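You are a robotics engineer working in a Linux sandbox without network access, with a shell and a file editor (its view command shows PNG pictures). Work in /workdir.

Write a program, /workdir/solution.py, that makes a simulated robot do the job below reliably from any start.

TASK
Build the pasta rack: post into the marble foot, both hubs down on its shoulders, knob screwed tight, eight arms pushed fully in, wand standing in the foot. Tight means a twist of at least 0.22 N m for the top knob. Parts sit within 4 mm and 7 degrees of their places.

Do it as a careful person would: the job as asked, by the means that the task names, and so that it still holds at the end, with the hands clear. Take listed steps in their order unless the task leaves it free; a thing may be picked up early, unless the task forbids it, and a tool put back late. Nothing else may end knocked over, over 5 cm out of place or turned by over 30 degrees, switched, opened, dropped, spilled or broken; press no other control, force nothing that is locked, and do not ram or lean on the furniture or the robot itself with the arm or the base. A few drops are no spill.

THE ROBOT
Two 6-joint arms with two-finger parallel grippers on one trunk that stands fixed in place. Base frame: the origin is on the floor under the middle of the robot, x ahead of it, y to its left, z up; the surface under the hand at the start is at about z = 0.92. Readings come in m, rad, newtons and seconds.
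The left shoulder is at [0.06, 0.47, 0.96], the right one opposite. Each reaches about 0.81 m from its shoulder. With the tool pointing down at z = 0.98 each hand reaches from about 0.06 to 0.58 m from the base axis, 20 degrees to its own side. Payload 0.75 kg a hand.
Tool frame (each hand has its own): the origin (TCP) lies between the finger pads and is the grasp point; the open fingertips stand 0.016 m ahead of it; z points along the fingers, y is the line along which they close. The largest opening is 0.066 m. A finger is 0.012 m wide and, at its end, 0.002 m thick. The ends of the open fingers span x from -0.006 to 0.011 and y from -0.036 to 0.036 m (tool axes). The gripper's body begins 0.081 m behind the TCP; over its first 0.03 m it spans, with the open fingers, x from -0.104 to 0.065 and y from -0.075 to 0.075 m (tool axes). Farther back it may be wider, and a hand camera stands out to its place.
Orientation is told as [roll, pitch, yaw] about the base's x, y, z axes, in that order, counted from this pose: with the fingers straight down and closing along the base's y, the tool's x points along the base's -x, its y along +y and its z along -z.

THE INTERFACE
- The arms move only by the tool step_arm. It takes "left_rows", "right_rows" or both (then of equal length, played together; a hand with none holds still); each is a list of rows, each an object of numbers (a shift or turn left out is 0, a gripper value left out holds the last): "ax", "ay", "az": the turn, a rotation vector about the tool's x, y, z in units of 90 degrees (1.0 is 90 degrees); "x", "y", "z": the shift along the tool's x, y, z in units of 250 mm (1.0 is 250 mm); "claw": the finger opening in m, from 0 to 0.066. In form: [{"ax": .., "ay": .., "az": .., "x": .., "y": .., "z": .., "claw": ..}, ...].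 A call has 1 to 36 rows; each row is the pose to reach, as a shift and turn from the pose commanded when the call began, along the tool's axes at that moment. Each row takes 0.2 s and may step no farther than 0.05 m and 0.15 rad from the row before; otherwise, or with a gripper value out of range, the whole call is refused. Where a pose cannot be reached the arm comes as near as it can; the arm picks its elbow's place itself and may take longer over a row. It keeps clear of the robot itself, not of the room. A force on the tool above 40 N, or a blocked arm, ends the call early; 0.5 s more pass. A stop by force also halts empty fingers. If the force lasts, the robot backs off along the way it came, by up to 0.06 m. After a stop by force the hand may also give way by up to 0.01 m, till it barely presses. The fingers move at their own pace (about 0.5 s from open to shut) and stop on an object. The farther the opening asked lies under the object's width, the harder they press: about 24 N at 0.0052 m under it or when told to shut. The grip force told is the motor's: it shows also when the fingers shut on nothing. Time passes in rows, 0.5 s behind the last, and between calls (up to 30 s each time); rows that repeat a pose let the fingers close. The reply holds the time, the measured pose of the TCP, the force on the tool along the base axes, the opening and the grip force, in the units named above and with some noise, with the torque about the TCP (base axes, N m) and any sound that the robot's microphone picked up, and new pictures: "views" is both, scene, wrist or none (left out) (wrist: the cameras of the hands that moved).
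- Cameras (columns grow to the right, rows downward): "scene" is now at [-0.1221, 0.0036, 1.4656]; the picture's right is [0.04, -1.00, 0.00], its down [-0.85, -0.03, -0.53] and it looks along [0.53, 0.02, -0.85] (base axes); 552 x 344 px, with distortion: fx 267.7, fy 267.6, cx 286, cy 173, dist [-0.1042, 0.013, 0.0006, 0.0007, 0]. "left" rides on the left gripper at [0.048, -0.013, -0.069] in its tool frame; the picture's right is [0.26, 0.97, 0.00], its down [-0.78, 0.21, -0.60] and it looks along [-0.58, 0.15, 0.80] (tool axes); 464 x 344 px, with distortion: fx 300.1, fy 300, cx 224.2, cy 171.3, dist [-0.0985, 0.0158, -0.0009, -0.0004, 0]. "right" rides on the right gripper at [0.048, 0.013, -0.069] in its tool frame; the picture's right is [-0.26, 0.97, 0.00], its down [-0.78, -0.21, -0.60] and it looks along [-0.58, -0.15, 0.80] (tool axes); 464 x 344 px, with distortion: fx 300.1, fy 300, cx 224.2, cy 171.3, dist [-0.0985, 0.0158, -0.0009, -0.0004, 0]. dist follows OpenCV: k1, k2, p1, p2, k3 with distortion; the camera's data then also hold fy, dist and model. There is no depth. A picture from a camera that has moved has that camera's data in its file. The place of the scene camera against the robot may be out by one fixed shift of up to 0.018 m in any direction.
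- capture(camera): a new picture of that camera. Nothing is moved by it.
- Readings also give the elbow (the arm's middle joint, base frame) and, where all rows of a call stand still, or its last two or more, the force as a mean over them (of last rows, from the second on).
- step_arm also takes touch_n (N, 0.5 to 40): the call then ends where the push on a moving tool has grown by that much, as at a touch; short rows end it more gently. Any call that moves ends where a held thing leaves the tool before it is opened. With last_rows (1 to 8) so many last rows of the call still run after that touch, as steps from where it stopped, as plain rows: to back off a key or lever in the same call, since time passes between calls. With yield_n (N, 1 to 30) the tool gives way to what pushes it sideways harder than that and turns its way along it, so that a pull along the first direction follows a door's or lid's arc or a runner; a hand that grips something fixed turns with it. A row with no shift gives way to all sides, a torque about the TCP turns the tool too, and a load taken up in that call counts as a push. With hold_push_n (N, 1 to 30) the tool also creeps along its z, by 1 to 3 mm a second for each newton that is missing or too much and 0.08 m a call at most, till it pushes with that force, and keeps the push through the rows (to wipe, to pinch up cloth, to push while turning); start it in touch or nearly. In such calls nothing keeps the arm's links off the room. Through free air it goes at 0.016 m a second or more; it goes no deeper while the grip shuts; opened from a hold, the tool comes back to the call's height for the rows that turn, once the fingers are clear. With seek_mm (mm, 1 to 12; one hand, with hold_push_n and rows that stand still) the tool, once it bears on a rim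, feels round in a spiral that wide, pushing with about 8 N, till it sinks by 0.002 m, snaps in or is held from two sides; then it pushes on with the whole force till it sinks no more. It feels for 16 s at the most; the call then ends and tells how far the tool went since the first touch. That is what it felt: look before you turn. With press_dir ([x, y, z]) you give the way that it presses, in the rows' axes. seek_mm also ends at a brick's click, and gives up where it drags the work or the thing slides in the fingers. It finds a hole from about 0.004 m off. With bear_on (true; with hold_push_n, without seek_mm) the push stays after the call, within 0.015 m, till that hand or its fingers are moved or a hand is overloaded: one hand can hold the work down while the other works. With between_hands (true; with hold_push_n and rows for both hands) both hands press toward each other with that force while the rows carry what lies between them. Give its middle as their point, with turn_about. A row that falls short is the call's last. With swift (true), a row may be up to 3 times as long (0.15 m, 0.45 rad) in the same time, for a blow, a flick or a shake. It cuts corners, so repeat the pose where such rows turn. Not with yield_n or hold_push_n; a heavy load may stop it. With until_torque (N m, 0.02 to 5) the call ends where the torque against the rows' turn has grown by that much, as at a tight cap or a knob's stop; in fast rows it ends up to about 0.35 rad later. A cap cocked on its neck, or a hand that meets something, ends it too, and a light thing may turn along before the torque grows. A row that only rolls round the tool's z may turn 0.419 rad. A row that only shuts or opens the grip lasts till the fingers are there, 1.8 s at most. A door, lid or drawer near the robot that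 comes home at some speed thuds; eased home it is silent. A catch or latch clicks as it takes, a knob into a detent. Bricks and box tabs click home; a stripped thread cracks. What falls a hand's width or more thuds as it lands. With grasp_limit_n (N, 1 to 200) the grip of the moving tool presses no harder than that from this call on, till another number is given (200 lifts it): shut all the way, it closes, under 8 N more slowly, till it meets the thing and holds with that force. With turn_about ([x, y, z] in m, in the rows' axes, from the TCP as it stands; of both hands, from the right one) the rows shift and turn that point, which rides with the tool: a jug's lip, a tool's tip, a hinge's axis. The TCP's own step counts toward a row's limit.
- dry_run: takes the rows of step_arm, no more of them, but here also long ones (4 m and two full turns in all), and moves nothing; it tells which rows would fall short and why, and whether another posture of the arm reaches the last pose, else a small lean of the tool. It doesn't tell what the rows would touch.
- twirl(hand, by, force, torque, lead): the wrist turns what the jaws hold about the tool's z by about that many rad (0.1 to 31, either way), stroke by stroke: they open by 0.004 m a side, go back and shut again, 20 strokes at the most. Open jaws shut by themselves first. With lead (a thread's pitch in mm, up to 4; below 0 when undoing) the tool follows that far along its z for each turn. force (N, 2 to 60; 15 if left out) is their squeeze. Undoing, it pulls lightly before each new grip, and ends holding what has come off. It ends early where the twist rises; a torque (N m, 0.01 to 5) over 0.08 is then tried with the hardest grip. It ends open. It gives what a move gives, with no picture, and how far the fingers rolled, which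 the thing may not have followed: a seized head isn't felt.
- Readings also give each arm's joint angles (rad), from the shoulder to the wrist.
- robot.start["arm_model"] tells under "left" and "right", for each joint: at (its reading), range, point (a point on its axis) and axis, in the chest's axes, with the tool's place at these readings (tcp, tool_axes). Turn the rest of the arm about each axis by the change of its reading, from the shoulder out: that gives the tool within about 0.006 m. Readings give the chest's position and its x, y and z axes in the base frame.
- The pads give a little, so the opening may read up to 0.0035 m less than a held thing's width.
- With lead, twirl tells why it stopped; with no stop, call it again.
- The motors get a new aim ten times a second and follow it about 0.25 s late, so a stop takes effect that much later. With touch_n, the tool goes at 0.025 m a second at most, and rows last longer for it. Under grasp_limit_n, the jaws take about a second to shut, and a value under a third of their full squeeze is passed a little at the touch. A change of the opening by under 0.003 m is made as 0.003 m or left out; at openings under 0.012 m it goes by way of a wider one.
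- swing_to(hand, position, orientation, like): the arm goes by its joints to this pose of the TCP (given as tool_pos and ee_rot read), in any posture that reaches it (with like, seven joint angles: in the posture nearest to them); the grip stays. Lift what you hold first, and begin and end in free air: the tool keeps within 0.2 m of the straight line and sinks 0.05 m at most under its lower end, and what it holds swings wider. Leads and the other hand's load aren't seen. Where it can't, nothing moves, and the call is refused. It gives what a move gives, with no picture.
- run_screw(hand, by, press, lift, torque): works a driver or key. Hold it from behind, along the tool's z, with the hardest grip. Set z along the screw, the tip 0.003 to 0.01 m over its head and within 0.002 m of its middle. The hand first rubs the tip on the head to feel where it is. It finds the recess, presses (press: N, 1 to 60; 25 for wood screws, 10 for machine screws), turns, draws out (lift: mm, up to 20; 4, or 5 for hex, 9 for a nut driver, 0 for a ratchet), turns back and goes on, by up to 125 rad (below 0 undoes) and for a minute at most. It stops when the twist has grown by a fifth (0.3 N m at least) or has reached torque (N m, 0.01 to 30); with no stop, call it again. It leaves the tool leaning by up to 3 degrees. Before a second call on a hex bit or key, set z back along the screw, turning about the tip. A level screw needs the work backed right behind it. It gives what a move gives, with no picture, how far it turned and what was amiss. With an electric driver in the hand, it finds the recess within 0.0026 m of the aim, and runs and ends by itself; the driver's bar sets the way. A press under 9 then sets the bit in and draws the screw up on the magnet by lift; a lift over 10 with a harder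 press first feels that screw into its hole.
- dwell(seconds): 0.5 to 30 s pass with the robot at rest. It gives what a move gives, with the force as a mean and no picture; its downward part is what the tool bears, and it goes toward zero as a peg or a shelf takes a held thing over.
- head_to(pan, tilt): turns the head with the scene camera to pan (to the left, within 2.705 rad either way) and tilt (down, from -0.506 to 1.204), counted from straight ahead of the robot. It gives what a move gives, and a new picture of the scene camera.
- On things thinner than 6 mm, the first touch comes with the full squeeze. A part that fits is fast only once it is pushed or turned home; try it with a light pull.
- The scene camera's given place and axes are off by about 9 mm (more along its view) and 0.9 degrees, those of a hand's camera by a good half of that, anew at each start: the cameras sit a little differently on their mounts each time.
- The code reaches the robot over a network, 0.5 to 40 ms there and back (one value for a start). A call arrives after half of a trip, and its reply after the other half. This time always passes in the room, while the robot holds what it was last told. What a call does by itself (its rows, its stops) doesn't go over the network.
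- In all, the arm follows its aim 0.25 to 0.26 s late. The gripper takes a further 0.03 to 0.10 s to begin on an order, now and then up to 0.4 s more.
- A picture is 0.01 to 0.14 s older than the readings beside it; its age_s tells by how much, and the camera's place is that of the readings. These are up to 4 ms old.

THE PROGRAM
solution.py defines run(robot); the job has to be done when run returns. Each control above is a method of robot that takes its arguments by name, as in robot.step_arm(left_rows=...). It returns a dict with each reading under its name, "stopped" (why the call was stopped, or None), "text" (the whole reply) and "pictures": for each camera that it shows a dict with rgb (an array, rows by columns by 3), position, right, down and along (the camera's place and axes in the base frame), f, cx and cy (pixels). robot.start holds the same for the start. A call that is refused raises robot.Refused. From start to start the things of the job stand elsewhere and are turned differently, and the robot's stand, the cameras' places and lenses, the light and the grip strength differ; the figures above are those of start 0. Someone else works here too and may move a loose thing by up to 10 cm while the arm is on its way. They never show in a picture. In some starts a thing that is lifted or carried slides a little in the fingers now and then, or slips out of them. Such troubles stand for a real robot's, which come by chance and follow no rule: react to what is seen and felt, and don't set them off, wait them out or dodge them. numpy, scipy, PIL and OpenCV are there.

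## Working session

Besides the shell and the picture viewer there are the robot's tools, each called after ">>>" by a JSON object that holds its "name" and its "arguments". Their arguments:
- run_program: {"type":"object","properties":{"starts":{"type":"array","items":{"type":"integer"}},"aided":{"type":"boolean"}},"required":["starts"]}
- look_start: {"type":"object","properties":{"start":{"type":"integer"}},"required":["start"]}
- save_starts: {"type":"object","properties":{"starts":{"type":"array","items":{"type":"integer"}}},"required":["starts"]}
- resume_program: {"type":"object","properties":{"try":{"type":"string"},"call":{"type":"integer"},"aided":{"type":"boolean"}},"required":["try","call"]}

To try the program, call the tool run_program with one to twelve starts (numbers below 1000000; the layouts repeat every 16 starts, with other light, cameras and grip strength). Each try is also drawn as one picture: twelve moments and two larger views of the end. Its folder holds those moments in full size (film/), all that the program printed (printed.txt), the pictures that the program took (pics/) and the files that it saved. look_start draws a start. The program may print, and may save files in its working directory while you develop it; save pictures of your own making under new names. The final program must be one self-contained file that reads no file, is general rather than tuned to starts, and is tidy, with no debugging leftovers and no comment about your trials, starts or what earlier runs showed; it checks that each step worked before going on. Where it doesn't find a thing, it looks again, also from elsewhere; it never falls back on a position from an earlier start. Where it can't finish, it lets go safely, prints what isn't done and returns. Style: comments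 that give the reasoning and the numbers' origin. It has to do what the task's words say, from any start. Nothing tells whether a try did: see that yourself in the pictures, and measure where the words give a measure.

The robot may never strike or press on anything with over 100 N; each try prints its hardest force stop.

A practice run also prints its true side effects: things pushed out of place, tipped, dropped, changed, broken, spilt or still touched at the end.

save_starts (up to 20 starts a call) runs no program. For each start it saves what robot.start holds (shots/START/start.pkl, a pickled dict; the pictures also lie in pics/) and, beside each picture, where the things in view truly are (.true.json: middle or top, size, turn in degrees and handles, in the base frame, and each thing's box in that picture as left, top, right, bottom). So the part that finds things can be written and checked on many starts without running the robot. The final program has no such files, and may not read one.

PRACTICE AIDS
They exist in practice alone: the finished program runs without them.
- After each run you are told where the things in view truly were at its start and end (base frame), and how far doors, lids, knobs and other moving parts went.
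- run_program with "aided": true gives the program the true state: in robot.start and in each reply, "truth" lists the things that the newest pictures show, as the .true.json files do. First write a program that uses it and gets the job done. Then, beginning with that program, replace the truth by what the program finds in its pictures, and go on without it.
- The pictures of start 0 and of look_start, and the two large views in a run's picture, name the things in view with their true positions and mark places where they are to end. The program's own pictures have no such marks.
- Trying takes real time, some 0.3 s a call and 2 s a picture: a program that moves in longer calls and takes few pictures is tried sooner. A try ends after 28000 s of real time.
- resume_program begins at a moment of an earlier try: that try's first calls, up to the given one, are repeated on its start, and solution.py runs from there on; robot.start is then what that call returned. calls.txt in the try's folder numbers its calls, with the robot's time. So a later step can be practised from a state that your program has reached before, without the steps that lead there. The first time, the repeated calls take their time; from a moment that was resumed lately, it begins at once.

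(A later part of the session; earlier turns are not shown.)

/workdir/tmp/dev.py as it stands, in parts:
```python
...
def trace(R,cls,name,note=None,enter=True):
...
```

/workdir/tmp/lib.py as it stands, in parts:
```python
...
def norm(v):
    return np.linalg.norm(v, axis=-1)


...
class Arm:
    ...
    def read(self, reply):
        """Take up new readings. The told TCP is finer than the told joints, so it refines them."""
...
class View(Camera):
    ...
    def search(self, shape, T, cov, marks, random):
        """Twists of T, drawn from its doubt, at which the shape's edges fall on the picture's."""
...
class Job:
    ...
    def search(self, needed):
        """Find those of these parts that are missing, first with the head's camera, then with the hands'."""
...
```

>>> {"name": "run_program", "arguments": {"starts": [86,87,88,89,90,91,92,93,94,95,96,97], "aided": true}}

```text
start 86: the program ran to its end; ended at 2796 s after 1569 calls; force stops 0; side effects: none; picture: runs/031_start86/film.png
truly, at the start (base frame, m): marble foot middle [0.42, 0.0, 0.937], turned 86.0 degrees; rack post middle [0.3, 0.23, 0.933], turned 91.0 degrees; pale hub middle [0.432, 0.473, 0.935], turned 110.0 degrees; dark hub middle [0.394, 0.289, 0.935], turned -40.0 degrees; rack arm middle [0.392, -0.179, 0.941], turned 1.0 degrees; rack arm middle [0.393, -0.212, 0.941], turned 1.0 degrees; rack arm middle [0.394, -0.245, 0.941], turned 1.0 degrees; rack arm middle [0.395, -0.278, 0.941], turned 1.0 degrees; rack arm middle [0.395, -0.311, 0.941], turned 1.0 degrees; rack arm middle [0.396, -0.344, 0.941], turned 1.0 degrees; rack arm middle [0.397, -0.377, 0.941], turned 1.0 degrees; rack arm middle [0.397, -0.41, 0.941], turned 1.0 degrees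; red wand middle [0.391, -0.443, 0.941], turned -89.0 degrees; top knob middle [0.459, 0.386, 0.939], turned 163.0 degrees; notched rest middle [0.395, -0.312, 0.93], turned -89.0 degrees; water jug middle [0.62, -0.32, 1.0], turned -90.0 degrees
truly, at the end (base frame, m): marble foot middle [0.42, 0.0, 0.937], turned 86.0 degrees; rack post middle [0.42, 0.0, 1.091], turned 85.0 degrees; pale hub middle [0.419, 0.001, 1.162], turned 85.0 degrees; dark hub middle [0.42, 0.001, 1.227], turned -50.0 degrees; rack arm middle [0.483, 0.054, 1.224], turned 40.0 degrees; rack arm middle [0.426, 0.083, 1.159], turned -94.0 degrees; rack arm middle [0.502, -0.006, 1.158], turned 176.0 degrees; rack arm middle [0.367, 0.064, 1.224], turned 130.0 degrees; rack arm middle [0.474, -0.062, 1.224], turned -49.0 degrees; rack arm middle [0.337, 0.008, 1.158], turned -5.0 degrees; rack arm middle [0.412, -0.082, 1.159], turned -95.0 degrees; rack arm middle [0.357, -0.053, 1.224], turned 40.0 degrees; red wand middle [0.476, 0.048, 1.008], turned -109.0 degrees; top knob middle [0.42, 0.0, 1.261], turned 28.0 degrees; orange half middle [0.6, -0.11, 0.951], turned -168.0 degrees; strawberry middle [0.58, -0.03, 0.949], turned -178.0 degrees
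truly, parts that move: kitchen scale tare button slides from 0 (shut) to 2 (open) mm: -0 at the start, -0 to -0 on the way, -0 at the end; peninsula top drawer slides from 0 (shut) to 395 (open) mm: 0 at the start, 0 to 0 on the way, 0 at the end
The knob held against 0.50 N m.
Setback: the left arm was stopped: out of reach.
Setback: the rod 5 has come out a little.
Setback: the rod 4 is not where it was.
Setback: the rod 5 has come out a little.
Setback: the left arm was stopped: out of reach.
calls 1569 pictures 303 sim 2796s cpu 283s wall 3732s

start 87: the program ran to its end; ended at 2626 s after 1445 calls; force stops 0; side effects: none; picture: runs/031_start87/film.png
truly, at the start (base frame, m): marble foot middle [0.366, -0.008, 0.937], turned 102.0 degrees; rack post middle [0.297, 0.309, 0.933], turned 88.0 degrees; pale hub middle [0.387, 0.202, 0.935], turned -54.0 degrees; dark hub middle [0.491, 0.185, 0.935], turned -177.0 degrees; rack arm middle [0.386, -0.183, 0.941], turned -10.0 degrees; rack arm middle [0.381, -0.216, 0.941], turned -10.0 degrees; rack arm middle [0.375, -0.249, 0.941], turned -10.0 degrees; rack arm middle [0.37, -0.281, 0.941], turned -10.0 degrees; rack arm middle [0.364, -0.314, 0.941], turned -10.0 degrees; rack arm middle [0.359, -0.346, 0.941], turned -10.0 degrees; rack arm middle [0.353, -0.379, 0.941], turned -10.0 degrees; rack arm middle [0.348, -0.411, 0.941], turned -10.0 degrees; red wand middle [0.335, -0.442, 0.941], turned -100.0 degrees; top knob middle [0.494, 0.308, 0.939], turned -174.0 degrees; notched rest middle [0.364, -0.315, 0.93], turned -100.0 degrees; water jug middle [0.62, -0.32, 1.0], turned -90.0 degrees
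truly, at the end (base frame, m): marble foot middle [0.366, -0.008, 0.937], turned 102.0 degrees; rack post middle [0.366, -0.008, 1.091], turned 101.0 degrees; pale hub middle [0.366, -0.008, 1.162], turned -79.0 degrees; dark hub middle [0.366, -0.008, 1.227], turned 55.0 degrees; rack arm middle [0.412, 0.06, 1.223], turned -123.0 degrees; rack arm middle [0.448, 0.008, 1.159], turned 11.0 degrees; rack arm middle [0.35, 0.074, 1.158], turned -79.0 degrees; rack arm middle [0.434, -0.056, 1.224], turned -35.0 degrees; rack arm middle [0.298, 0.039, 1.224], turned -35.0 degrees; rack arm middle [0.383, -0.089, 1.159], turned 102.0 degrees; rack arm middle [0.285, -0.024, 1.159], turned 11.0 degrees; rack arm middle [0.318, -0.076, 1.224], turned -125.0 degrees; red wand middle [0.406, 0.053, 1.008], turned -25.0 degrees; top knob middle [0.366, -0.008, 1.261], turned 98.0 degrees; notched rest middle [0.364, -0.313, 0.93], turned -99.0 degrees; tumbler middle [0.58, -0.46, 0.968], turned 176.0 degrees
truly, parts that move: kitchen scale tare button slides from 0 (shut) to 2 (open) mm: -0 at the start, -0 to -0 on the way, -0 at the end; peninsula top drawer slides from 0 (shut) to 395 (open) mm: 0 at the start, 0 to 0 on the way, 0 at the end
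The knob held against 0.32 N m.
calls 1445 pictures 267 sim 2626s cpu 237s wall 3501s

start 88: the program ran to its end; ended at 2379 s after 1314 calls; force stops 0; side effects: none; picture: runs/031_start88/film.png
truly, at the start (base frame, m): marble foot middle [0.403, 0.011, 0.937], turned -69.0 degrees; rack post middle [0.302, 0.287, 0.933], turned 91.0 degrees; pale hub middle [0.432, 0.311, 0.935], turned -174.0 degrees; dark hub middle [0.385, 0.193, 0.935], turned -180.0 degrees; rack arm middle [0.444, -0.143, 0.941], turned -2.0 degrees; rack arm middle [0.443, -0.176, 0.941], turned -2.0 degrees; rack arm middle [0.441, -0.209, 0.941], turned -2.0 degrees; rack arm middle [0.44, -0.242, 0.941], turned -2.0 degrees; rack arm middle [0.439, -0.275, 0.941], turned -2.0 degrees; rack arm middle [0.437, -0.308, 0.941], turned -2.0 degrees; rack arm middle [0.436, -0.341, 0.941], turned -2.0 degrees; rack arm middle [0.435, -0.374, 0.941], turned -2.0 degrees; red wand middle [0.426, -0.406, 0.941], turned -92.0 degrees; top knob middle [0.434, 0.397, 0.939], turned -131.0 degrees; notched rest middle [0.439, -0.276, 0.93], turned -92.0 degrees; water jug middle [0.62, -0.32, 1.0], turned -90.0 degrees
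truly, at the end (base frame, m): marble foot middle [0.403, 0.011, 0.937], turned -69.0 degrees; rack post middle [0.403, 0.011, 1.091], turned 111.0 degrees; pale hub middle [0.403, 0.011, 1.162], turned -70.0 degrees; dark hub middle [0.403, 0.011, 1.227], turned -115.0 degrees; rack arm middle [0.438, 0.086, 1.224], turned 66.0 degrees; rack arm middle [0.481, 0.04, 1.159], turned -159.0 degrees; rack arm middle [0.375, 0.089, 1.159], turned 109.0 degrees; rack arm middle [0.479, -0.022, 1.225], turned -24.0 degrees; rack arm middle [0.328, 0.046, 1.224], turned -25.0 degrees; rack arm middle [0.43, -0.067, 1.159], turned 109.0 degrees; rack arm middle [0.325, -0.018, 1.158], turned 21.0 degrees; rack arm middle [0.369, -0.064, 1.224], turned 65.0 degrees; red wand middle [0.372, -0.056, 1.008], turned 101.0 degrees; top knob middle [0.403, 0.011, 1.261], turned 102.0 degrees; notched rest middle [0.439, -0.275, 0.93], turned -92.0 degrees; tumbler middle [0.58, -0.46, 0.968], turned 176.0 degrees
truly, parts that move: kitchen scale tare button slides from 0 (shut) to 2 (open) mm: -0 at the start, -0 to -0 on the way, -0 at the end; peninsula top drawer slides from 0 (shut) to 395 (open) mm: 0 at the start, 0 to 0 on the way, 0 at the end
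The knob held against 0.36 N m.
calls 1314 pictures 221 sim 2379s cpu 187s wall 3214s

start 89: the program ran to its end; ended at 3098 s after 1753 calls; force stops 0; side effects: none; picture: runs/031_start89/film.png
truly, at the start (base frame, m): marble foot middle [0.415, -0.002, 0.937], turned -157.0 degrees; rack post middle [0.296, 0.293, 0.933], turned 94.0 degrees; pale hub middle [0.471, 0.302, 0.935], turned 33.0 degrees; dark hub middle [0.39, 0.179, 0.935], turned 103.0 degrees; rack arm middle [0.363, -0.167, 0.941], turned -3.0 degrees; rack arm middle [0.361, -0.2, 0.941], turned -3.0 degrees; rack arm middle [0.359, -0.233, 0.941], turned -3.0 degrees; rack arm middle [0.358, -0.266, 0.941], turned -3.0 degrees; rack arm middle [0.356, -0.299, 0.941], turned -3.0 degrees; rack arm middle [0.354, -0.332, 0.941], turned -3.0 degrees; rack arm middle [0.352, -0.364, 0.941], turned -3.0 degrees; rack arm middle [0.35, -0.397, 0.941], turned -3.0 degrees; red wand middle [0.341, -0.43, 0.941], turned -93.0 degrees; top knob middle [0.401, 0.41, 0.939], turned 114.0 degrees; notched rest middle [0.356, -0.3, 0.93], turned -93.0 degrees; water jug middle [0.62, -0.32, 1.0], turned -90.0 degrees
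truly, at the end (base frame, m): marble foot middle [0.415, -0.002, 0.937], turned -157.0 degrees; rack post middle [0.414, -0.002, 1.091], turned 113.0 degrees; pale hub middle [0.414, -0.002, 1.162], turned 23.0 degrees; dark hub middle [0.414, -0.003, 1.227], turned -112.0 degrees; rack arm middle [0.445, 0.074, 1.224], turned -111.0 degrees; rack arm middle [0.49, 0.031, 1.159], turned 24.0 degrees; rack arm middle [0.382, 0.074, 1.158], turned 113.0 degrees; rack arm middle [0.492, -0.035, 1.223], turned -24.0 degrees; rack arm middle [0.338, 0.03, 1.224], turned -24.0 degrees; rack arm middle [0.448, -0.078, 1.159], turned 114.0 degrees; rack arm middle [0.338, -0.035, 1.159], turned -157.0 degrees; rack arm middle [0.382, -0.079, 1.223], turned 68.0 degrees; red wand middle [0.347, 0.025, 1.008], turned -105.0 degrees; top knob middle [0.414, -0.002, 1.261], turned 14.0 degrees; notched rest middle [0.356, -0.298, 0.93], turned -93.0 degrees; tumbler middle [0.58, -0.46, 0.968], turned 176.0 degrees
truly, parts that move: kitchen scale tare button slides from 0 (shut) to 2 (open) mm: -0 at the start, -0 to -0 on the way, -0 at the end; peninsula top drawer slides from 0 (shut) to 395 (open) mm: 0 at the start, 0 to 0 on the way, 0 at the end
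Setback: the left arm was stopped: stopped in row 6 (left hand): the held thing left the tool; the commanded p
Setback: the knob has turned in the fingers.
The knob held against 0.41 N m.
calls 1753 pictures 317 sim 3098s cpu 314s wall 4072s

start 90: the program ran to its end; ended at 2766 s after 1493 calls; force stops 0; side effects: none; picture: runs/031_start90/film.png
truly, at the start (base frame, m): marble foot middle [0.434, -0.027, 0.937], turned 2.0 degrees; rack post middle [0.312, 0.305, 0.933], turned 96.0 degrees; pale hub middle [0.44, 0.281, 0.935], turned 150.0 degrees; dark hub middle [0.422, 0.17, 0.935], turned 117.0 degrees; rack arm middle [0.439, -0.198, 0.941], turned -13.0 degrees; rack arm middle [0.432, -0.23, 0.941], turned -13.0 degrees; rack arm middle [0.424, -0.262, 0.941], turned -13.0 degrees; rack arm middle [0.417, -0.294, 0.941], turned -13.0 degrees; rack arm middle [0.409, -0.326, 0.941], turned -13.0 degrees; rack arm middle [0.402, -0.358, 0.941], turned -13.0 degrees; rack arm middle [0.394, -0.391, 0.941], turned -13.0 degrees; rack arm middle [0.387, -0.423, 0.941], turned -13.0 degrees; red wand middle [0.372, -0.453, 0.941], turned -103.0 degrees; top knob middle [0.496, 0.42, 0.939], turned 4.0 degrees; notched rest middle [0.409, -0.327, 0.93], turned -103.0 degrees; water jug middle [0.62, -0.32, 1.0], turned -90.0 degrees
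truly, at the end (base frame, m): marble foot middle [0.434, -0.027, 0.937], turned 2.0 degrees; rack post middle [0.434, -0.026, 1.091], turned 92.0 degrees; pale hub middle [0.434, -0.027, 1.162], turned -178.0 degrees; dark hub middle [0.434, -0.026, 1.227], turned 47.0 degrees; rack arm middle [0.492, 0.033, 1.223], turned -134.0 degrees; rack arm middle [0.516, -0.024, 1.158], turned 2.0 degrees; rack arm middle [0.43, 0.056, 1.159], turned 93.0 degrees; rack arm middle [0.494, -0.083, 1.224], turned -44.0 degrees; rack arm middle [0.373, 0.03, 1.224], turned -42.0 degrees; rack arm middle [0.437, -0.109, 1.159], turned 92.0 degrees; rack arm middle [0.351, -0.03, 1.159], turned -178.0 degrees; rack arm middle [0.378, -0.087, 1.224], turned 47.0 degrees; red wand middle [0.491, -0.078, 1.009], turned -76.0 degrees; top knob middle [0.434, -0.026, 1.261], turned -100.0 degrees; notched rest middle [0.409, -0.326, 0.93], turned -103.0 degrees; tumbler middle [0.58, -0.46, 0.968], turned 176.0 degrees
truly, parts that move: kitchen scale tare button slides from 0 (shut) to 2 (open) mm: -0 at the start, -0 to -0 on the way, -0 at the end; peninsula top drawer slides from 0 (shut) to 395 (open) mm: 0 at the start, 0 to 0 on the way, 0 at the end
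The knob held against 0.38 N m.
calls 1493 pictures 268 sim 2766s cpu 251s wall 3692s

start 91: the program ran to its end; ended at 2868 s after 1555 calls; force stops 0; side effects: none; picture: runs/031_start91/film.png
truly, at the start (base frame, m): marble foot middle [0.417, 0.018, 0.937], turned -106.0 degrees; rack post middle [0.284, 0.304, 0.933], turned 90.0 degrees; pale hub middle [0.451, 0.511, 0.935], turned -52.0 degrees; dark hub middle [0.456, 0.208, 0.935], turned 13.0 degrees; rack arm middle [0.375, -0.126, 0.941], turned 7.0 degrees; rack arm middle [0.379, -0.159, 0.941], turned 7.0 degrees; rack arm middle [0.383, -0.191, 0.941], turned 7.0 degrees; rack arm middle [0.388, -0.224, 0.941], turned 7.0 degrees; rack arm middle [0.392, -0.257, 0.941], turned 7.0 degrees; rack arm middle [0.396, -0.289, 0.941], turned 7.0 degrees; rack arm middle [0.4, -0.322, 0.941], turned 7.0 degrees; rack arm middle [0.404, -0.355, 0.941], turned 7.0 degrees; red wand middle [0.401, -0.389, 0.941], turned -83.0 degrees; top knob middle [0.368, 0.299, 0.939], turned 79.0 degrees; notched rest middle [0.392, -0.258, 0.93], turned -83.0 degrees; water jug middle [0.62, -0.32, 1.0], turned -90.0 degrees
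truly, at the end (base frame, m): marble foot middle [0.417, 0.018, 0.937], turned -107.0 degrees; rack post middle [0.417, 0.018, 1.091], turned 163.0 degrees; pale hub middle [0.418, 0.018, 1.162], turned -107.0 degrees; dark hub middle [0.417, 0.018, 1.227], turned 28.0 degrees; rack arm middle [0.49, 0.058, 1.223], turned -151.0 degrees; rack arm middle [0.442, 0.098, 1.158], turned -107.0 degrees; rack arm middle [0.378, 0.091, 1.224], turned 119.0 degrees; rack arm middle [0.456, -0.055, 1.223], turned -62.0 degrees; rack arm middle [0.338, 0.042, 1.159], turned -16.0 degrees; rack arm middle [0.393, -0.061, 1.158], turned 73.0 degrees; rack arm middle [0.344, -0.021, 1.224], turned 28.0 degrees; red wand middle [0.353, -0.017, 1.008], turned -104.0 degrees; top knob middle [0.417, 0.018, 1.261], turned -73.0 degrees; notched rest middle [0.392, -0.257, 0.93], turned -83.0 degrees; tumbler middle [0.58, -0.46, 0.968], turned 176.0 degrees; cup middle [0.584, -0.59, 0.957], turned 180.0 degrees
truly, parts that move: kitchen scale tare button slides from 0 (shut) to 2 (open) mm: -0 at the start, -0 to -0 on the way, -0 at the end; peninsula top drawer slides from 0 (shut) to 395 (open) mm: 0 at the start, 0 to 0 on the way, 0 at the end
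The knob held against 0.36 N m.
calls 1555 pictures 297 sim 2868s cpu 283s wall 3799s

start 92: the program ran to its end; ended at 2440 s after 1309 calls; force stops 0; side effects: none; picture: runs/031_start92/film.png
truly, at the start (base frame, m): marble foot middle [0.463, -0.023, 0.937], turned 82.0 degrees; rack post middle [0.364, 0.267, 0.933], turned 83.0 degrees; pale hub middle [0.527, 0.442, 0.935], turned 54.0 degrees; dark hub middle [0.458, 0.308, 0.935], turned 95.0 degrees; rack arm middle [0.421, -0.219, 0.941], turned 2.0 degrees; rack arm middle [0.422, -0.252, 0.941], turned 2.0 degrees; rack arm middle [0.424, -0.285, 0.941], turned 2.0 degrees; rack arm middle [0.425, -0.318, 0.941], turned 2.0 degrees; rack arm middle [0.427, -0.351, 0.941], turned 2.0 degrees; rack arm middle [0.428, -0.384, 0.941], turned 2.0 degrees; rack arm middle [0.429, -0.417, 0.941], turned 2.0 degrees; rack arm middle [0.431, -0.45, 0.941], turned 2.0 degrees; red wand middle [0.425, -0.483, 0.941], turned -88.0 degrees; top knob middle [0.45, 0.133, 0.939], turned 82.0 degrees; notched rest middle [0.427, -0.352, 0.93], turned -88.0 degrees; orange half middle [0.65, -0.16, 0.951], turned -168.0 degrees
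truly, at the end (base frame, m): marble foot middle [0.463, -0.023, 0.937], turned 82.0 degrees; rack post middle [0.463, -0.023, 1.091], turned 82.0 degrees; pale hub middle [0.463, -0.023, 1.162], turned 172.0 degrees; dark hub middle [0.463, -0.023, 1.227], turned 37.0 degrees; rack arm middle [0.529, 0.026, 1.223], turned 37.0 degrees; rack arm middle [0.475, 0.059, 1.158], turned 82.0 degrees; rack arm middle [0.545, -0.034, 1.158], turned -8.0 degrees; rack arm middle [0.413, 0.043, 1.224], turned 127.0 degrees; rack arm middle [0.513, -0.089, 1.223], turned -52.0 degrees; rack arm middle [0.381, -0.01, 1.158], turned -8.0 degrees; rack arm middle [0.45, -0.104, 1.159], turned 81.0 degrees; rack arm middle [0.397, -0.073, 1.224], turned 37.0 degrees; red wand middle [0.521, 0.021, 1.008], turned 85.0 degrees; top knob middle [0.463, -0.023, 1.261], turned 148.0 degrees; notched rest middle [0.426, -0.35, 0.93], turned -88.0 degrees; teapot lid middle [0.206, -0.88, 1.049], turned -180.0 degrees
truly, parts that move: kitchen scale tare button slides from 0 (shut) to 2 (open) mm: -0 at the start, -0 to -0 on the way, -0 at the end; peninsula top drawer slides from 0 (shut) to 395 (open) mm: 0 at the start, 0 to 0 on the way, 0 at the end
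The knob held against 0.40 N m.
calls 1309 pictures 242 sim 2440s cpu 238s wall 3324s

start 93: the program ran to its end; ended at 2582 s after 1381 calls; force stops 0; side effects: none; picture: runs/031_start93/film.png
truly, at the start (base frame, m): marble foot middle [0.374, -0.008, 0.937], turned 50.0 degrees; rack post middle [0.31, 0.296, 0.933], turned 91.0 degrees; pale hub middle [0.472, 0.341, 0.935], turned -56.0 degrees; dark hub middle [0.472, 0.198, 0.935], turned 172.0 degrees; rack arm middle [0.337, -0.189, 0.941], turned 2.0 degrees; rack arm middle [0.338, -0.222, 0.941], turned 2.0 degrees; rack arm middle [0.339, -0.254, 0.941], turned 2.0 degrees; rack arm middle [0.34, -0.287, 0.941], turned 2.0 degrees; rack arm middle [0.341, -0.32, 0.941], turned 2.0 degrees; rack arm middle [0.342, -0.353, 0.941], turned 2.0 degrees; rack arm middle [0.343, -0.386, 0.941], turned 2.0 degrees; rack arm middle [0.345, -0.419, 0.941], turned 2.0 degrees; red wand middle [0.338, -0.453, 0.941], turned -88.0 degrees; top knob middle [0.619, 0.459, 0.939], turned -32.0 degrees; notched rest middle [0.341, -0.322, 0.93], turned -88.0 degrees; water jug middle [0.62, -0.32, 1.0], turned -90.0 degrees
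truly, at the end (base frame, m): marble foot middle [0.374, -0.008, 0.937], turned 50.0 degrees; rack post middle [0.374, -0.008, 1.091], turned 140.0 degrees; pale hub middle [0.374, -0.008, 1.162], turned -130.0 degrees; dark hub middle [0.374, -0.008, 1.227], turned 94.0 degrees; rack arm middle [0.428, 0.055, 1.159], turned 49.0 degrees; rack arm middle [0.457, -0.001, 1.224], turned -175.0 degrees; rack arm middle [0.368, 0.074, 1.224], turned -86.0 degrees; rack arm middle [0.437, -0.062, 1.159], turned -41.0 degrees; rack arm middle [0.311, 0.045, 1.16], turned -41.0 degrees; rack arm middle [0.381, -0.091, 1.223], turned 94.0 degrees; rack arm middle [0.292, -0.015, 1.225], turned 4.0 degrees; rack arm middle [0.321, -0.072, 1.159], turned 50.0 degrees; top knob middle [0.374, -0.008, 1.261], turned -172.0 degrees; notched rest middle [0.341, -0.321, 0.93], turned -88.0 degrees; tumbler middle [0.58, -0.46, 0.968], turned 176.0 degrees; teapot lid middle [0.156, -0.83, 1.049], turned -180.0 degrees
truly, parts that move: kitchen scale tare button slides from 0 (shut) to 2 (open) mm: -0 at the start, -0 to -0 on the way, -0 at the end; peninsula top drawer slides from 0 (shut) to 395 (open) mm: 0 at the start, 0 to 0 on the way, 0 at the end
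The knob held against 0.41 N m.
calls 1381 pictures 263 sim 2582s cpu 240s wall 3556s

start 94: the program ran to its end; ended at 3082 s after 1607 calls; force stops 0; side effects: none; picture: runs/031_start94/film.png
truly, at the start (base frame, m): marble foot middle [0.409, -0.042, 0.937], turned -93.0 degrees; rack post middle [0.361, 0.233, 0.933], turned 98.0 degrees; pale hub middle [0.471, 0.086, 0.935], turned 93.0 degrees; dark hub middle [0.496, 0.426, 0.935], turned -22.0 degrees; rack arm middle [0.397, -0.217, 0.941], turned -5.0 degrees; rack arm middle [0.394, -0.25, 0.941], turned -5.0 degrees; rack arm middle [0.391, -0.283, 0.941], turned -5.0 degrees; rack arm middle [0.387, -0.316, 0.941], turned -5.0 degrees; rack arm middle [0.384, -0.349, 0.941], turned -5.0 degrees; rack arm middle [0.381, -0.381, 0.941], turned -5.0 degrees; rack arm middle [0.378, -0.414, 0.941], turned -5.0 degrees; rack arm middle [0.375, -0.447, 0.941], turned -5.0 degrees; red wand middle [0.364, -0.479, 0.941], turned -95.0 degrees; top knob middle [0.548, 0.174, 0.939], turned -87.0 degrees; notched rest middle [0.384, -0.35, 0.93], turned -95.0 degrees; orange half middle [0.65, -0.16, 0.951], turned -168.0 degrees
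truly, at the end (base frame, m): marble foot middle [0.409, -0.042, 0.937], turned -93.0 degrees; rack post middle [0.409, -0.043, 1.091], turned 86.0 degrees; pale hub middle [0.41, -0.042, 1.162], turned -4.0 degrees; dark hub middle [0.409, -0.043, 1.227], turned -139.0 degrees; rack arm middle [0.471, 0.012, 1.223], turned -139.0 degrees; rack arm middle [0.415, 0.041, 1.159], turned -93.0 degrees; rack arm middle [0.492, -0.048, 1.158], turned 176.0 degrees; rack arm middle [0.353, 0.019, 1.224], turned 132.0 degrees; rack arm middle [0.464, -0.104, 1.223], turned -48.0 degrees; rack arm middle [0.327, -0.037, 1.159], turned -3.0 degrees; rack arm middle [0.404, -0.125, 1.159], turned -94.0 degrees; rack arm middle [0.348, -0.098, 1.224], turned 42.0 degrees; red wand middle [0.355, -0.091, 1.008], turned -58.0 degrees; top knob middle [0.409, -0.043, 1.261], turned -146.0 degrees; notched rest middle [0.384, -0.348, 0.93], turned -95.0 degrees; tumbler middle [0.63, -0.51, 0.968], turned 176.0 degrees
truly, parts that move: kitchen scale tare button slides from 0 (shut) to 2 (open) mm: -0 at the start, -0 to -0 on the way, -0 at the end; peninsula top drawer slides from 0 (shut) to 395 (open) mm: 0 at the start, 0 to 0 on the way, 0 at the end; nutcracker lever turns from -4 (shut) to 100 (open) degrees: 100 at the start, 100 to 100 on the way, 100 at the end
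The knob held against 0.37 N m.
calls 1607 pictures 315 sim 3082s cpu 304s wall 3977s

start 95: the program ran to its end; ended at 3139 s after 1781 calls; force stops 0; side effects: none; picture: runs/031_start95/film.png
truly, at the start (base frame, m): marble foot middle [0.406, -0.002, 0.937], turned -101.0 degrees; rack post middle [0.34, 0.273, 0.933], turned 92.0 degrees; pale hub middle [0.488, 0.448, 0.935], turned -124.0 degrees; dark hub middle [0.419, 0.209, 0.935], turned 146.0 degrees; rack arm middle [0.436, -0.193, 0.941], turned -5.0 degrees; rack arm middle [0.433, -0.226, 0.941], turned -5.0 degrees; rack arm middle [0.431, -0.259, 0.941], turned -5.0 degrees; rack arm middle [0.428, -0.292, 0.941], turned -5.0 degrees; rack arm middle [0.425, -0.325, 0.941], turned -5.0 degrees; rack arm middle [0.422, -0.358, 0.941], turned -5.0 degrees; rack arm middle [0.419, -0.391, 0.941], turned -5.0 degrees; rack arm middle [0.417, -0.424, 0.941], turned -5.0 degrees; red wand middle [0.406, -0.456, 0.941], turned -95.0 degrees; top knob middle [0.284, 0.3, 0.939], turned 5.0 degrees; notched rest middle [0.425, -0.326, 0.93], turned -95.0 degrees; water jug middle [0.62, -0.32, 1.0], turned -90.0 degrees
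truly, at the end (base frame, m): marble foot middle [0.406, -0.002, 0.937], turned -101.0 degrees; rack post middle [0.406, -0.002, 1.091], turned 170.0 degrees; pale hub middle [0.406, -0.003, 1.162], turned -11.0 degrees; dark hub middle [0.406, -0.003, 1.227], turned 34.0 degrees; rack arm middle [0.475, 0.043, 1.224], turned -147.0 degrees; rack arm middle [0.42, 0.079, 1.159], turned 80.0 degrees; rack arm middle [0.359, 0.066, 1.223], turned -56.0 degrees; rack arm middle [0.452, -0.071, 1.223], turned -56.0 degrees; rack arm middle [0.325, 0.013, 1.159], turned -11.0 degrees; rack arm middle [0.391, -0.084, 1.159], turned 79.0 degrees; rack arm middle [0.337, -0.049, 1.224], turned 34.0 degrees; red wand middle [0.344, -0.043, 1.008], turned -72.0 degrees; top knob middle [0.406, -0.002, 1.261], turned -62.0 degrees; notched rest middle [0.425, -0.325, 0.93], turned -95.0 degrees; tumbler middle [0.58, -0.46, 0.968], turned 176.0 degrees; cup middle [0.584, -0.59, 0.957], turned 180.0 degrees
truly, parts that move: kitchen scale tare button slides from 0 (shut) to 2 (open) mm: -0 at the start, -0 to -0 on the way, -0 at the end; peninsula top drawer slides from 0 (shut) to 395 (open) mm: 0 at the start, 0 to 0 on the way, 0 at the end
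The knob held against 0.36 N m.
Setback: the rod 1 has turned in the fingers.
Setback: the left arm was stopped: out of reach.
calls 1781 pictures 329 sim 3140s cpu 306s wall 4055s

start 96: the program ran to its end; ended at 2782 s after 1564 calls; force stops 0; side effects: none; picture: runs/031_start96/film.png
truly, at the start (base frame, m): marble foot middle [0.381, 0.0, 0.937], turned 16.0 degrees; rack post middle [0.311, 0.324, 0.933], turned 93.0 degrees; pale hub middle [0.433, 0.272, 0.935], turned 66.0 degrees; dark hub middle [0.415, 0.155, 0.935], turned -67.0 degrees; rack arm middle [0.354, -0.142, 0.941], turned 12.0 degrees; rack arm middle [0.36, -0.174, 0.941], turned 12.0 degrees; rack arm middle [0.367, -0.207, 0.941], turned 12.0 degrees; rack arm middle [0.373, -0.239, 0.941], turned 12.0 degrees; rack arm middle [0.38, -0.271, 0.941], turned 12.0 degrees; rack arm middle [0.387, -0.304, 0.941], turned 12.0 degrees; rack arm middle [0.393, -0.336, 0.941], turned 12.0 degrees; rack arm middle [0.4, -0.368, 0.941], turned 12.0 degrees; red wand middle [0.399, -0.402, 0.941], turned -78.0 degrees; top knob middle [0.378, 0.397, 0.939], turned 126.0 degrees; notched rest middle [0.38, -0.273, 0.93], turned -78.0 degrees; water jug middle [0.62, -0.32, 1.0], turned -90.0 degrees
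truly, at the end (base frame, m): marble foot middle [0.381, 0.0, 0.937], turned 16.0 degrees; rack post middle [0.381, 0.0, 1.091], turned 106.0 degrees; pale hub middle [0.382, 0.0, 1.162], turned -74.0 degrees; dark hub middle [0.381, 0.0, 1.227], turned 151.0 degrees; rack arm middle [0.421, 0.073, 1.223], turned -118.0 degrees; rack arm middle [0.359, 0.079, 1.159], turned -74.0 degrees; rack arm middle [0.455, -0.039, 1.224], turned -28.0 degrees; rack arm middle [0.309, 0.04, 1.223], turned -29.0 degrees; rack arm middle [0.405, -0.08, 1.159], turned 106.0 degrees; rack arm middle [0.302, -0.023, 1.159], turned -164.0 degrees; rack arm middle [0.341, -0.072, 1.224], turned 61.0 degrees; red wand middle [0.446, -0.035, 1.008], turned -68.0 degrees; top knob middle [0.381, 0.0, 1.261], turned -23.0 degrees; water jug middle [0.62, -0.32, 1.0], turned -90.0 degrees; tumbler middle [0.58, -0.46, 0.968], turned 176.0 degrees; soda maker gas button middle [0.97, -0.25, 1.234], slid to -0.0 (shut 0.0, open 0.007)
truly, parts that move: kitchen scale tare button slides from 0 (shut) to 2 (open) mm: -0 at the start, -0 to -0 on the way, -0 at the end; tin cupboard left door turns from 0 (shut) to 92 (open) degrees: 0 at the start, 0 to 0 on the way, 0 at the end; nutcracker lever turns from -4 (shut) to 100 (open) degrees: 100 at the start, 100 to 100 on the way, 100 at the end; peninsula top drawer slides from 0 (shut) to 395 (open) mm: 0 at the start, 0 to 0 on the way, 0 at the end; soda maker gas button slides from 0 (shut) to 7 (open) mm: -0 at the start, -0 to -0 on the way, -0 at the end
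The knob held against 0.45 N m.
Setback: the right arm was stopped: out of reach.
calls 1564 pictures 275 sim 2782s cpu 262s wall 3740s

start 97: the program ran to its end; ended at 2681 s after 1477 calls; force stops 0; side effects: none; picture: runs/031_start97/film.png
truly, at the start (base frame, m): marble foot middle [0.426, -0.01, 0.937], turned 66.0 degrees; rack post middle [0.329, 0.286, 0.933], turned 88.0 degrees; pale hub middle [0.415, 0.229, 0.935], turned 22.0 degrees; dark hub middle [0.429, 0.347, 0.935], turned 53.0 degrees; rack arm middle [0.386, -0.184, 0.941], turned -2.0 degrees; rack arm middle [0.384, -0.217, 0.941], turned -2.0 degrees; rack arm middle [0.383, -0.25, 0.941], turned -2.0 degrees; rack arm middle [0.382, -0.283, 0.941], turned -2.0 degrees; rack arm middle [0.381, -0.316, 0.941], turned -2.0 degrees; rack arm middle [0.379, -0.349, 0.941], turned -2.0 degrees; rack arm middle [0.378, -0.382, 0.941], turned -2.0 degrees; rack arm middle [0.377, -0.415, 0.941], turned -2.0 degrees; red wand middle [0.368, -0.447, 0.941], turned -92.0 degrees; top knob middle [0.487, 0.132, 0.939], turned -75.0 degrees; notched rest middle [0.381, -0.317, 0.93], turned -92.0 degrees; water jug middle [0.62, -0.32, 1.0], turned -90.0 degrees
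truly, at the end (base frame, m): marble foot middle [0.426, -0.01, 0.937], turned 66.0 degrees; rack post middle [0.426, -0.01, 1.091], turned 156.0 degrees; pale hub middle [0.425, -0.01, 1.162], turned 156.0 degrees; dark hub middle [0.426, -0.01, 1.227], turned -160.0 degrees; rack arm middle [0.459, 0.065, 1.159], turned 67.0 degrees; rack arm middle [0.503, 0.019, 1.223], turned 20.0 degrees; rack arm middle [0.397, 0.068, 1.224], turned -70.0 degrees; rack arm middle [0.5, -0.046, 1.159], turned -26.0 degrees; rack arm middle [0.351, 0.025, 1.159], turned -25.0 degrees; rack arm middle [0.454, -0.087, 1.223], turned 110.0 degrees; rack arm middle [0.348, -0.038, 1.223], turned -160.0 degrees; rack arm middle [0.39, -0.085, 1.158], turned 64.0 degrees; red wand middle [0.494, 0.017, 1.008], turned 71.0 degrees; top knob middle [0.426, -0.01, 1.261], turned -123.0 degrees; notched rest middle [0.381, -0.313, 0.93], turned -92.0 degrees; tumbler middle [0.58, -0.46, 0.968], turned 176.0 degrees
truly, parts that move: kitchen scale tare button slides from 0 (shut) to 2 (open) mm: -0 at the start, -0 to -0 on the way, -0 at the end; peninsula top drawer slides from 0 (shut) to 395 (open) mm: 0 at the start, 0 to 0 on the way, 0 at the end
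Setback: the foot is not where it was.
Setback: the foot is not where it was.
Setback: the foot is not where it was.
The knob held against 0.36 N m.
Setback: the rod 2 has turned in the fingers.
calls 1477 pictures 246 sim 2681s cpu 224s wall 3669s
```

```bash
cd /workdir && cat > tmp/fin3.py <<'EOF'
"""Final rod offsets by truth (rounded to 1 mm / 1 degree), merged over the last looks."""
import json,sys,glob,re,numpy as np
allr=[]
for f in sorted(glob.glob(f'/workdir/runs/{sys.argv[1]}_start*/truth.jsonl'),key=lambda f:int(re.search(r'start(\d+)',f)[1])):
    rods=[]
    for l in open(f).read().splitlines()[:-15:-1]:
        n,ts=json.loads(l); hubs=[t for t in ts if 'hub' in t[0]]
        for t in ts:
            if t[0]=='rack arm' and len(hubs)==2 and all(np.linalg.norm(np.array(t[1])-r[0])>0.03 for r in rods):
                h=min(hubs,key=lambda h:abs(h[1][2]-t[1][2])); d=(np.array(t[1])-h[1])*1e3; r=np.hypot(*d[:2])
                rods.append((np.array(t[1]),r,r*np.radians((np.degrees(np.arctan2(d[1],d[0]))-h[2]+45)%90-45),(t[2]-h[2]+45)%90-45,d[2]))
    a=np.array([r[1:] for r in rods]); allr+=list(a); tr=open(f.replace('truth.jsonl','trace.txt')).read()
    print(re.search(r'start(\d+)',f)[1],len(rods),'r max',a[:,0].max().round(1),'side max',abs(a[:,1]).max().round(1),'yaw max',abs(a[:,2]).max(),'| straightened',tr.count('c   straighten rod'),'passes',tr.count('is_crooked rod')/8)
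a=np.array(allr); print('r',a[:,0].mean().round(2),a[:,0].std().round(2),'side rms',np.sqrt((a[:,1]**2).mean()).round(2),'yaw rms',np.sqrt((a[:,2]**2).mean()).round(2),'droop',a[:,3].mean().round(2))
EOF
python3 tmp/fin3.py 031; python3 tmp/fin3.py 029 | tail -1
cat > tmp/p8.py <<'EOF'
import glob,re,sys,numpy as np
P=[]
for f in sorted(glob.glob(f'/workdir/runs/{sys.argv[1]}_start*/trace.txt')):
    before={}
    for l in open(f):
        if m:=re.search(r'is_crooked (rod \d) -> (\w+) \[(.*)\]',l):
            v=[float(x) for x in m[3].split()][1:3]
            if m[1] in before: P.append(before.pop(m[1])+v)
            if m[2]=='True': before[m[1]]=v
P=np.array(P); print(len(P),'side after rms',np.sqrt((P[:,2]**2).mean()).round(2),'same way',(P[:,2]*np.sign(P[:,0])).mean().round(2),'out after',P[:,3].mean().round(2),P[:,3].std().round(2))
print('by depth:',' '.join(f'{a:.1f},{b:.1f}>{c:.1f},{d:.1f}' for a,b,c,d in P if b>1.55))
EOF
python3 tmp/p8.py 031
```

```text
86 8 r max 83.3 side max 0.9 yaw max 1.0 | straightened 8 passes 4.375
87 8 r max 83.5 side max 1.3 yaw max 2.0 | straightened 6 passes 3.0
88 8 r max 83.2 side max 2.2 yaw max 1.0 | straightened 3 passes 2.0
89 8 r max 84.3 side max 2.1 yaw max 2.0 | straightened 12 passes 4.0
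90 8 r max 83.1 side max 2.2 yaw max 1.0 | straightened 9 passes 4.0
91 8 r max 83.5 side max 1.0 yaw max 1.0 | straightened 10 passes 5.0
92 8 r max 83.0 side max 1.6 yaw max 1.0 | straightened 3 passes 3.0
93 8 r max 83.3 side max 1.3 yaw max 1.0 | straightened 4 passes 4.0
94 8 r max 83.5 side max 1.6 yaw max 1.0 | straightened 12 passes 6.0
95 8 r max 83.5 side max 1.9 yaw max 1.0 | straightened 12 passes 6.0
96 8 r max 83.6 side max 1.8 yaw max 1.0 | straightened 8 passes 4.0
97 8 r max 83.2 side max 2.4 yaw max 2.0 | straightened 3 passes 2.0
r 82.8 0.46 side rms 0.89 yaw rms 0.79 droop -3.29
r 82.85 0.56 side rms 1.06 yaw rms 0.83 droop -3.25
90 side after rms 1.28 same way 0.6 out after 1.04 0.47
by depth: 2.8,2.2>1.6,2.4 1.6,2.4>-1.5,1.7 -1.5,1.7>0.3,0.8 0.6,2.4>0.4,1.0 1.3,1.8>1.3,0.5 0.3,1.8>-0.5,0.7 -1.3,1.9>-0.7,1.5 -1.5,1.7>0.2,1.0 3.3,2.3>-1.6,0.8 1.5,1.6>0.0,1.3 -1.8,1.7>1.3,1.1 0.2,2.0>0.2,1.2 -1.2,1.9>-0.9,0.7 -2.0,1.8>-2.0,0.9 1.5,1.8>0.5,1.3 0.7,2.0>1.8,2.0 1.8,2.0>0.2,1.3 -2.3,1.6>-1.5,1.4 1.3,2.3>0.6,1.1 -1.0,2.3>-0.4,1.3 0.2,1.8>-0.2,1.4 2.0,2.1>0.5,0.9 -2.0,1.7>-1.3,0.7
```

```bash
cd /workdir && for s in 86 95 96; do echo "== $s"; grep -n -B3 -E "PRINT Setback" runs/031_start$s/trace.txt | grep -E "SHORT|PRINT|sits|REPLY" | cut -c1-230; done; echo; grep -n -B4 "PRINT Setback: the foot" runs/031_start97/trace.txt | cut -c1-170 | head -24; grep -n -A1 -B5 "REPLY" runs/031_start89/trace.txt | cut -c1-200 | head -16
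```

```text
== 86
612-1139  1889s  139c     SHORT left hand out of reach, approached as far as the arm can: row 35 (row 35: the arm can't take that pose from this posture; short by 0.015 m and 0.035 rad) | [[0.597, -0.159, 0.0, 0.946, -1.218, -0.00
615:1139  1889s  139c PRINT Setback: the left arm was stopped: out of reach.
684-1238  2088s  164c   sits rod 5 -> False [ 3.2  0.3  2.8 -0.4  3.4  0. ]
686:1238  2088s  164c PRINT Setback: the rod 5 has come out a little.
769:1320  2241s  189c PRINT Setback: the rod 4 is not where it was.
802-1355  2307s  201c   sits rod 5 -> False [ 3.2  1.1  2.6 -1.1  3.4 -0. ]
804:1355  2307s  201c PRINT Setback: the rod 5 has come out a little.
1070-1569  2796s  283c   SHORT left hand out of reach, approached as far as the arm can: row 22 (row 22: the arm can't take that pose from this posture; short by 0.021 m and 0.087 rad) | [[0.309, -0.864, 0.0, 1.522, 0.365, 1.08, 1
1071:1569  2796s  283c   PRINT Setback: the left arm was stopped: out of reach.
== 95
308: 749  1267s   77c PRINT Setback: the rod 1 has turned in the fingers.
359- 828  1411s   88c     SHORT left hand out of reach, approached as far as the arm can: row 18 (row 18: the arm can't take that pose from this posture; short by 0.007 m and 0.035 rad) | [[1.093, -0.065, 0.0, 2.011, -1.871, -0.02
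362: 828  1411s   88c PRINT Setback: the left arm was stopped: out of reach.
== 96
953-1564  2782s  262c   SHORT right hand out of reach, approached as far as the arm can: row 26 (row 26: the arm can't take that pose from this posture; short by 0.016 m and 0.105 rad) | [[-0.11, -0.611, 0.0, 1.742, 0.007, 1.707, 
954:1564  2782s  262c   PRINT Setback: the right arm was stopped: out of reach.

9-  10    26s   13c        fingers:0.90/64/4 foot:0.77/110/7 K2(knob) | foot off [-2 10  0]
10-  12    29s   13c   look left [foot] 0 -> [] 
11-  12    29s   13c        fingers:0.93/64/0 foot:0.83/98/29 | foot off [0 2 0]
12-  12    29s   13c calibrate !! the foot is not where it was
13:  12    29s   13c PRINT Setback: the foot is not where it was.
--
17-  19    46s   16c        fingers:0.89/64/4 foot:0.70/116/7 K2(knob) | foot off [-2 10  0]
18-  22    55s   16c   look left [foot] 0 -> [] 
19-  22    55s   16c        fingers:0.88/64/0 foot:0.89/73/41 | foot off [-2 10  0]
20-  22    55s   17c calibrate !! the foot is not where it was
21:  22    55s   17c PRINT Setback: the foot is not where it was.
--
25-  30    74s   19c        fingers:0.90/64/3 foot:0.77/115/6 | foot off [-3 12  0]
26-  32    82s   20c   look left [foot] 0 -> [] 
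27-  32    82s   20c        fingers:0.96/64/0 foot:0.80/84/25 | foot off [-3 12  0]
28-  32    82s   20c calibrate !! the foot is not where it was
29:  32    82s   20c PRINT Setback: the foot is not where it was.
90- 139   266s   31c            fingers:0.94/65/0 pale hub:0.92/69/2 | pale hub off [5 0 0]
91- 141   268s   31c         look left [pale hub] 9 -> [pale hub] 
92- 141   268s   31c              fingers:0.96/65/0 pale hub:0.86/68/1 | pale hub off [5 0 0]
93- 148   275s   32c       close_in pale hub <left w64 g0 s1.7> -> <left w64 g0 s1.7> 
94- 149   277s   32c       grasp pale hub <left w64 g0 s1.7> -> None w63.4 f33
95: 150   279s   32c     REPLY clock: 278.9 | left_tool_pos: [0.459, 0.2974, 1.0105] | left_ee_rot: [-0.019, 0.063, 0.625] | left_wrist_force: [-1.2, -0.5, 0.3] | left_moment: [0.04, -0.07, -0.01] | l
96- 150   279s   32c   fetch !! the left arm was stopped: stopped in row 6 (left hand): the held thing left the tool; the commanded pose is now the measured one
```

```bash
cd /workdir && cat > tmp/p9.py <<'EOF'
import glob,re,sys,numpy as np
for run in sys.argv[1:]:
  P=[]
  for f in sorted(glob.glob(f'/workdir/runs/{run}_start*/trace.txt')):
    before={}
    for l in open(f):
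        if m:=re.search(r'close_in (rod \d) <(\w+).*in rod: at \[(.*)\] along \[(.*)\] closing z (\S+) off \[(.*)\]',l):
            at,al,off=[[float(x) for x in m[k].split()] for k in (3,4,6)]; before[m[1]]=[off[1],off[2],at[2],al[2],abs(float(m[5])),al[0],al[1],m[2]=='left']
        if (m:=re.search(r'sits (rod \d) -> (\w+) \[(.*)\]',l)) and m[1] in before:
            P.append(before.pop(m[1])+[float(x) for x in m[3].split()][1:3])
  P=np.array(P,float)
  for name,k in (('closing vertical',P[:,4]>=0.8),('between',(P[:,4]<0.8)&(P[:,4]>0.45)),('closing level',P[:,4]<=0.45),('slanted',abs(P[:,3])>0.35),('square',abs(P[:,3])<=0.35),('z<45',P[:,2]<45)):
    Q=P[k]
    if len(Q): print(run,name,len(Q),'side rms',np.sqrt((Q[:,8]**2).mean()).round(2),'same',(Q[:,8]*np.sign(Q[:,0])).mean().round(2),'along approach',(Q[:,8]*np.sign(Q[:,6])).mean().round(2),'out',Q[:,9].mean().round(2))
EOF
python3 tmp/p9.py 029 031; grep -h "SHORT" runs/02[5-9]_start*/trace.txt runs/031_start*/trace.txt | sed -E 's/.*SHORT (left|right) hand out of reach, approached as far as the arm can: //; s/the arm can.t take that pose from this posture/posture/' | cut -c1-230
```

```text
029 closing vertical 29 side rms 0.84 same 0.22 along approach 0.04 out 0.84
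029 between 9 side rms 1.27 same 0.52 along approach -0.5 out 1.12
029 closing level 8 side rms 1.23 same 0.82 along approach -0.2 out 0.92
029 slanted 19 side rms 1.03 same 0.64 along approach -0.22 out 1.01
029 square 27 side rms 1.0 same 0.2 along approach -0.03 out 0.84
029 z<45 1 side rms 0.1 same 0.1 along approach -0.1 out 0.8
031 closing vertical 75 side rms 1.29 same 0.6 along approach 0.03 out 1.04
031 between 5 side rms 0.88 same 0.12 along approach -0.4 out 0.98
031 closing level 10 side rms 1.31 same 0.65 along approach -0.3 out 1.14
031 slanted 10 side rms 1.24 same 1.09 along approach 0.24 out 1.17
031 square 80 side rms 1.28 same 0.52 along approach -0.06 out 1.03
031 z<45 1 side rms 0.2 same -0.2 along approach 0.2 out 0.6
row 17 (row 17: posture; short by 0.005 m and 0.017 rad) | [[1.007, 0.073, 0.0, 0.983, 0.298, 0.023, -1.529], [0.604, -0.264, 0.0, 1.702, 0.682, 1.246, -1.527]]
row 15 (row 15: posture; short by 0.005 m and 0.017 rad) | [[1.389, -0.236, 0.0, 2.178, 0.78, -0.489, 2.503], [1.086, -0.698, 0.0, 1.166, -0.244, 1.038, -2.073]]
row 35 (row 35: posture; short by 0.015 m and 0.035 rad) | [[0.597, -0.159, 0.0, 0.946, -1.218, -0.003, -1.36], [-0.103, -0.597, 0.0, 1.759, 0.005, 1.695, 0.003]]
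row 22 (row 22: posture; short by 0.021 m and 0.087 rad) | [[0.309, -0.864, 0.0, 1.522, 0.365, 1.08, 1.044], [0.283, 0.314, 0.0, 1.323, 1.318, 1.194, -2.18]]
row 18 (row 18: posture; short by 0.007 m and 0.035 rad) | [[1.093, -0.065, 0.0, 2.011, -1.871, -0.023, -0.031], [0.143, -0.211, 0.0, 2.62, 2.049, 1.686, 2.283]]
row 26 (row 26: posture; short by 0.016 m and 0.105 rad) | [[-0.11, -0.611, 0.0, 1.742, 0.007, 1.707, -0.002], [0.115, -0.021, 0.0, 1.328, -0.764, -0.007, -1.588]]
```

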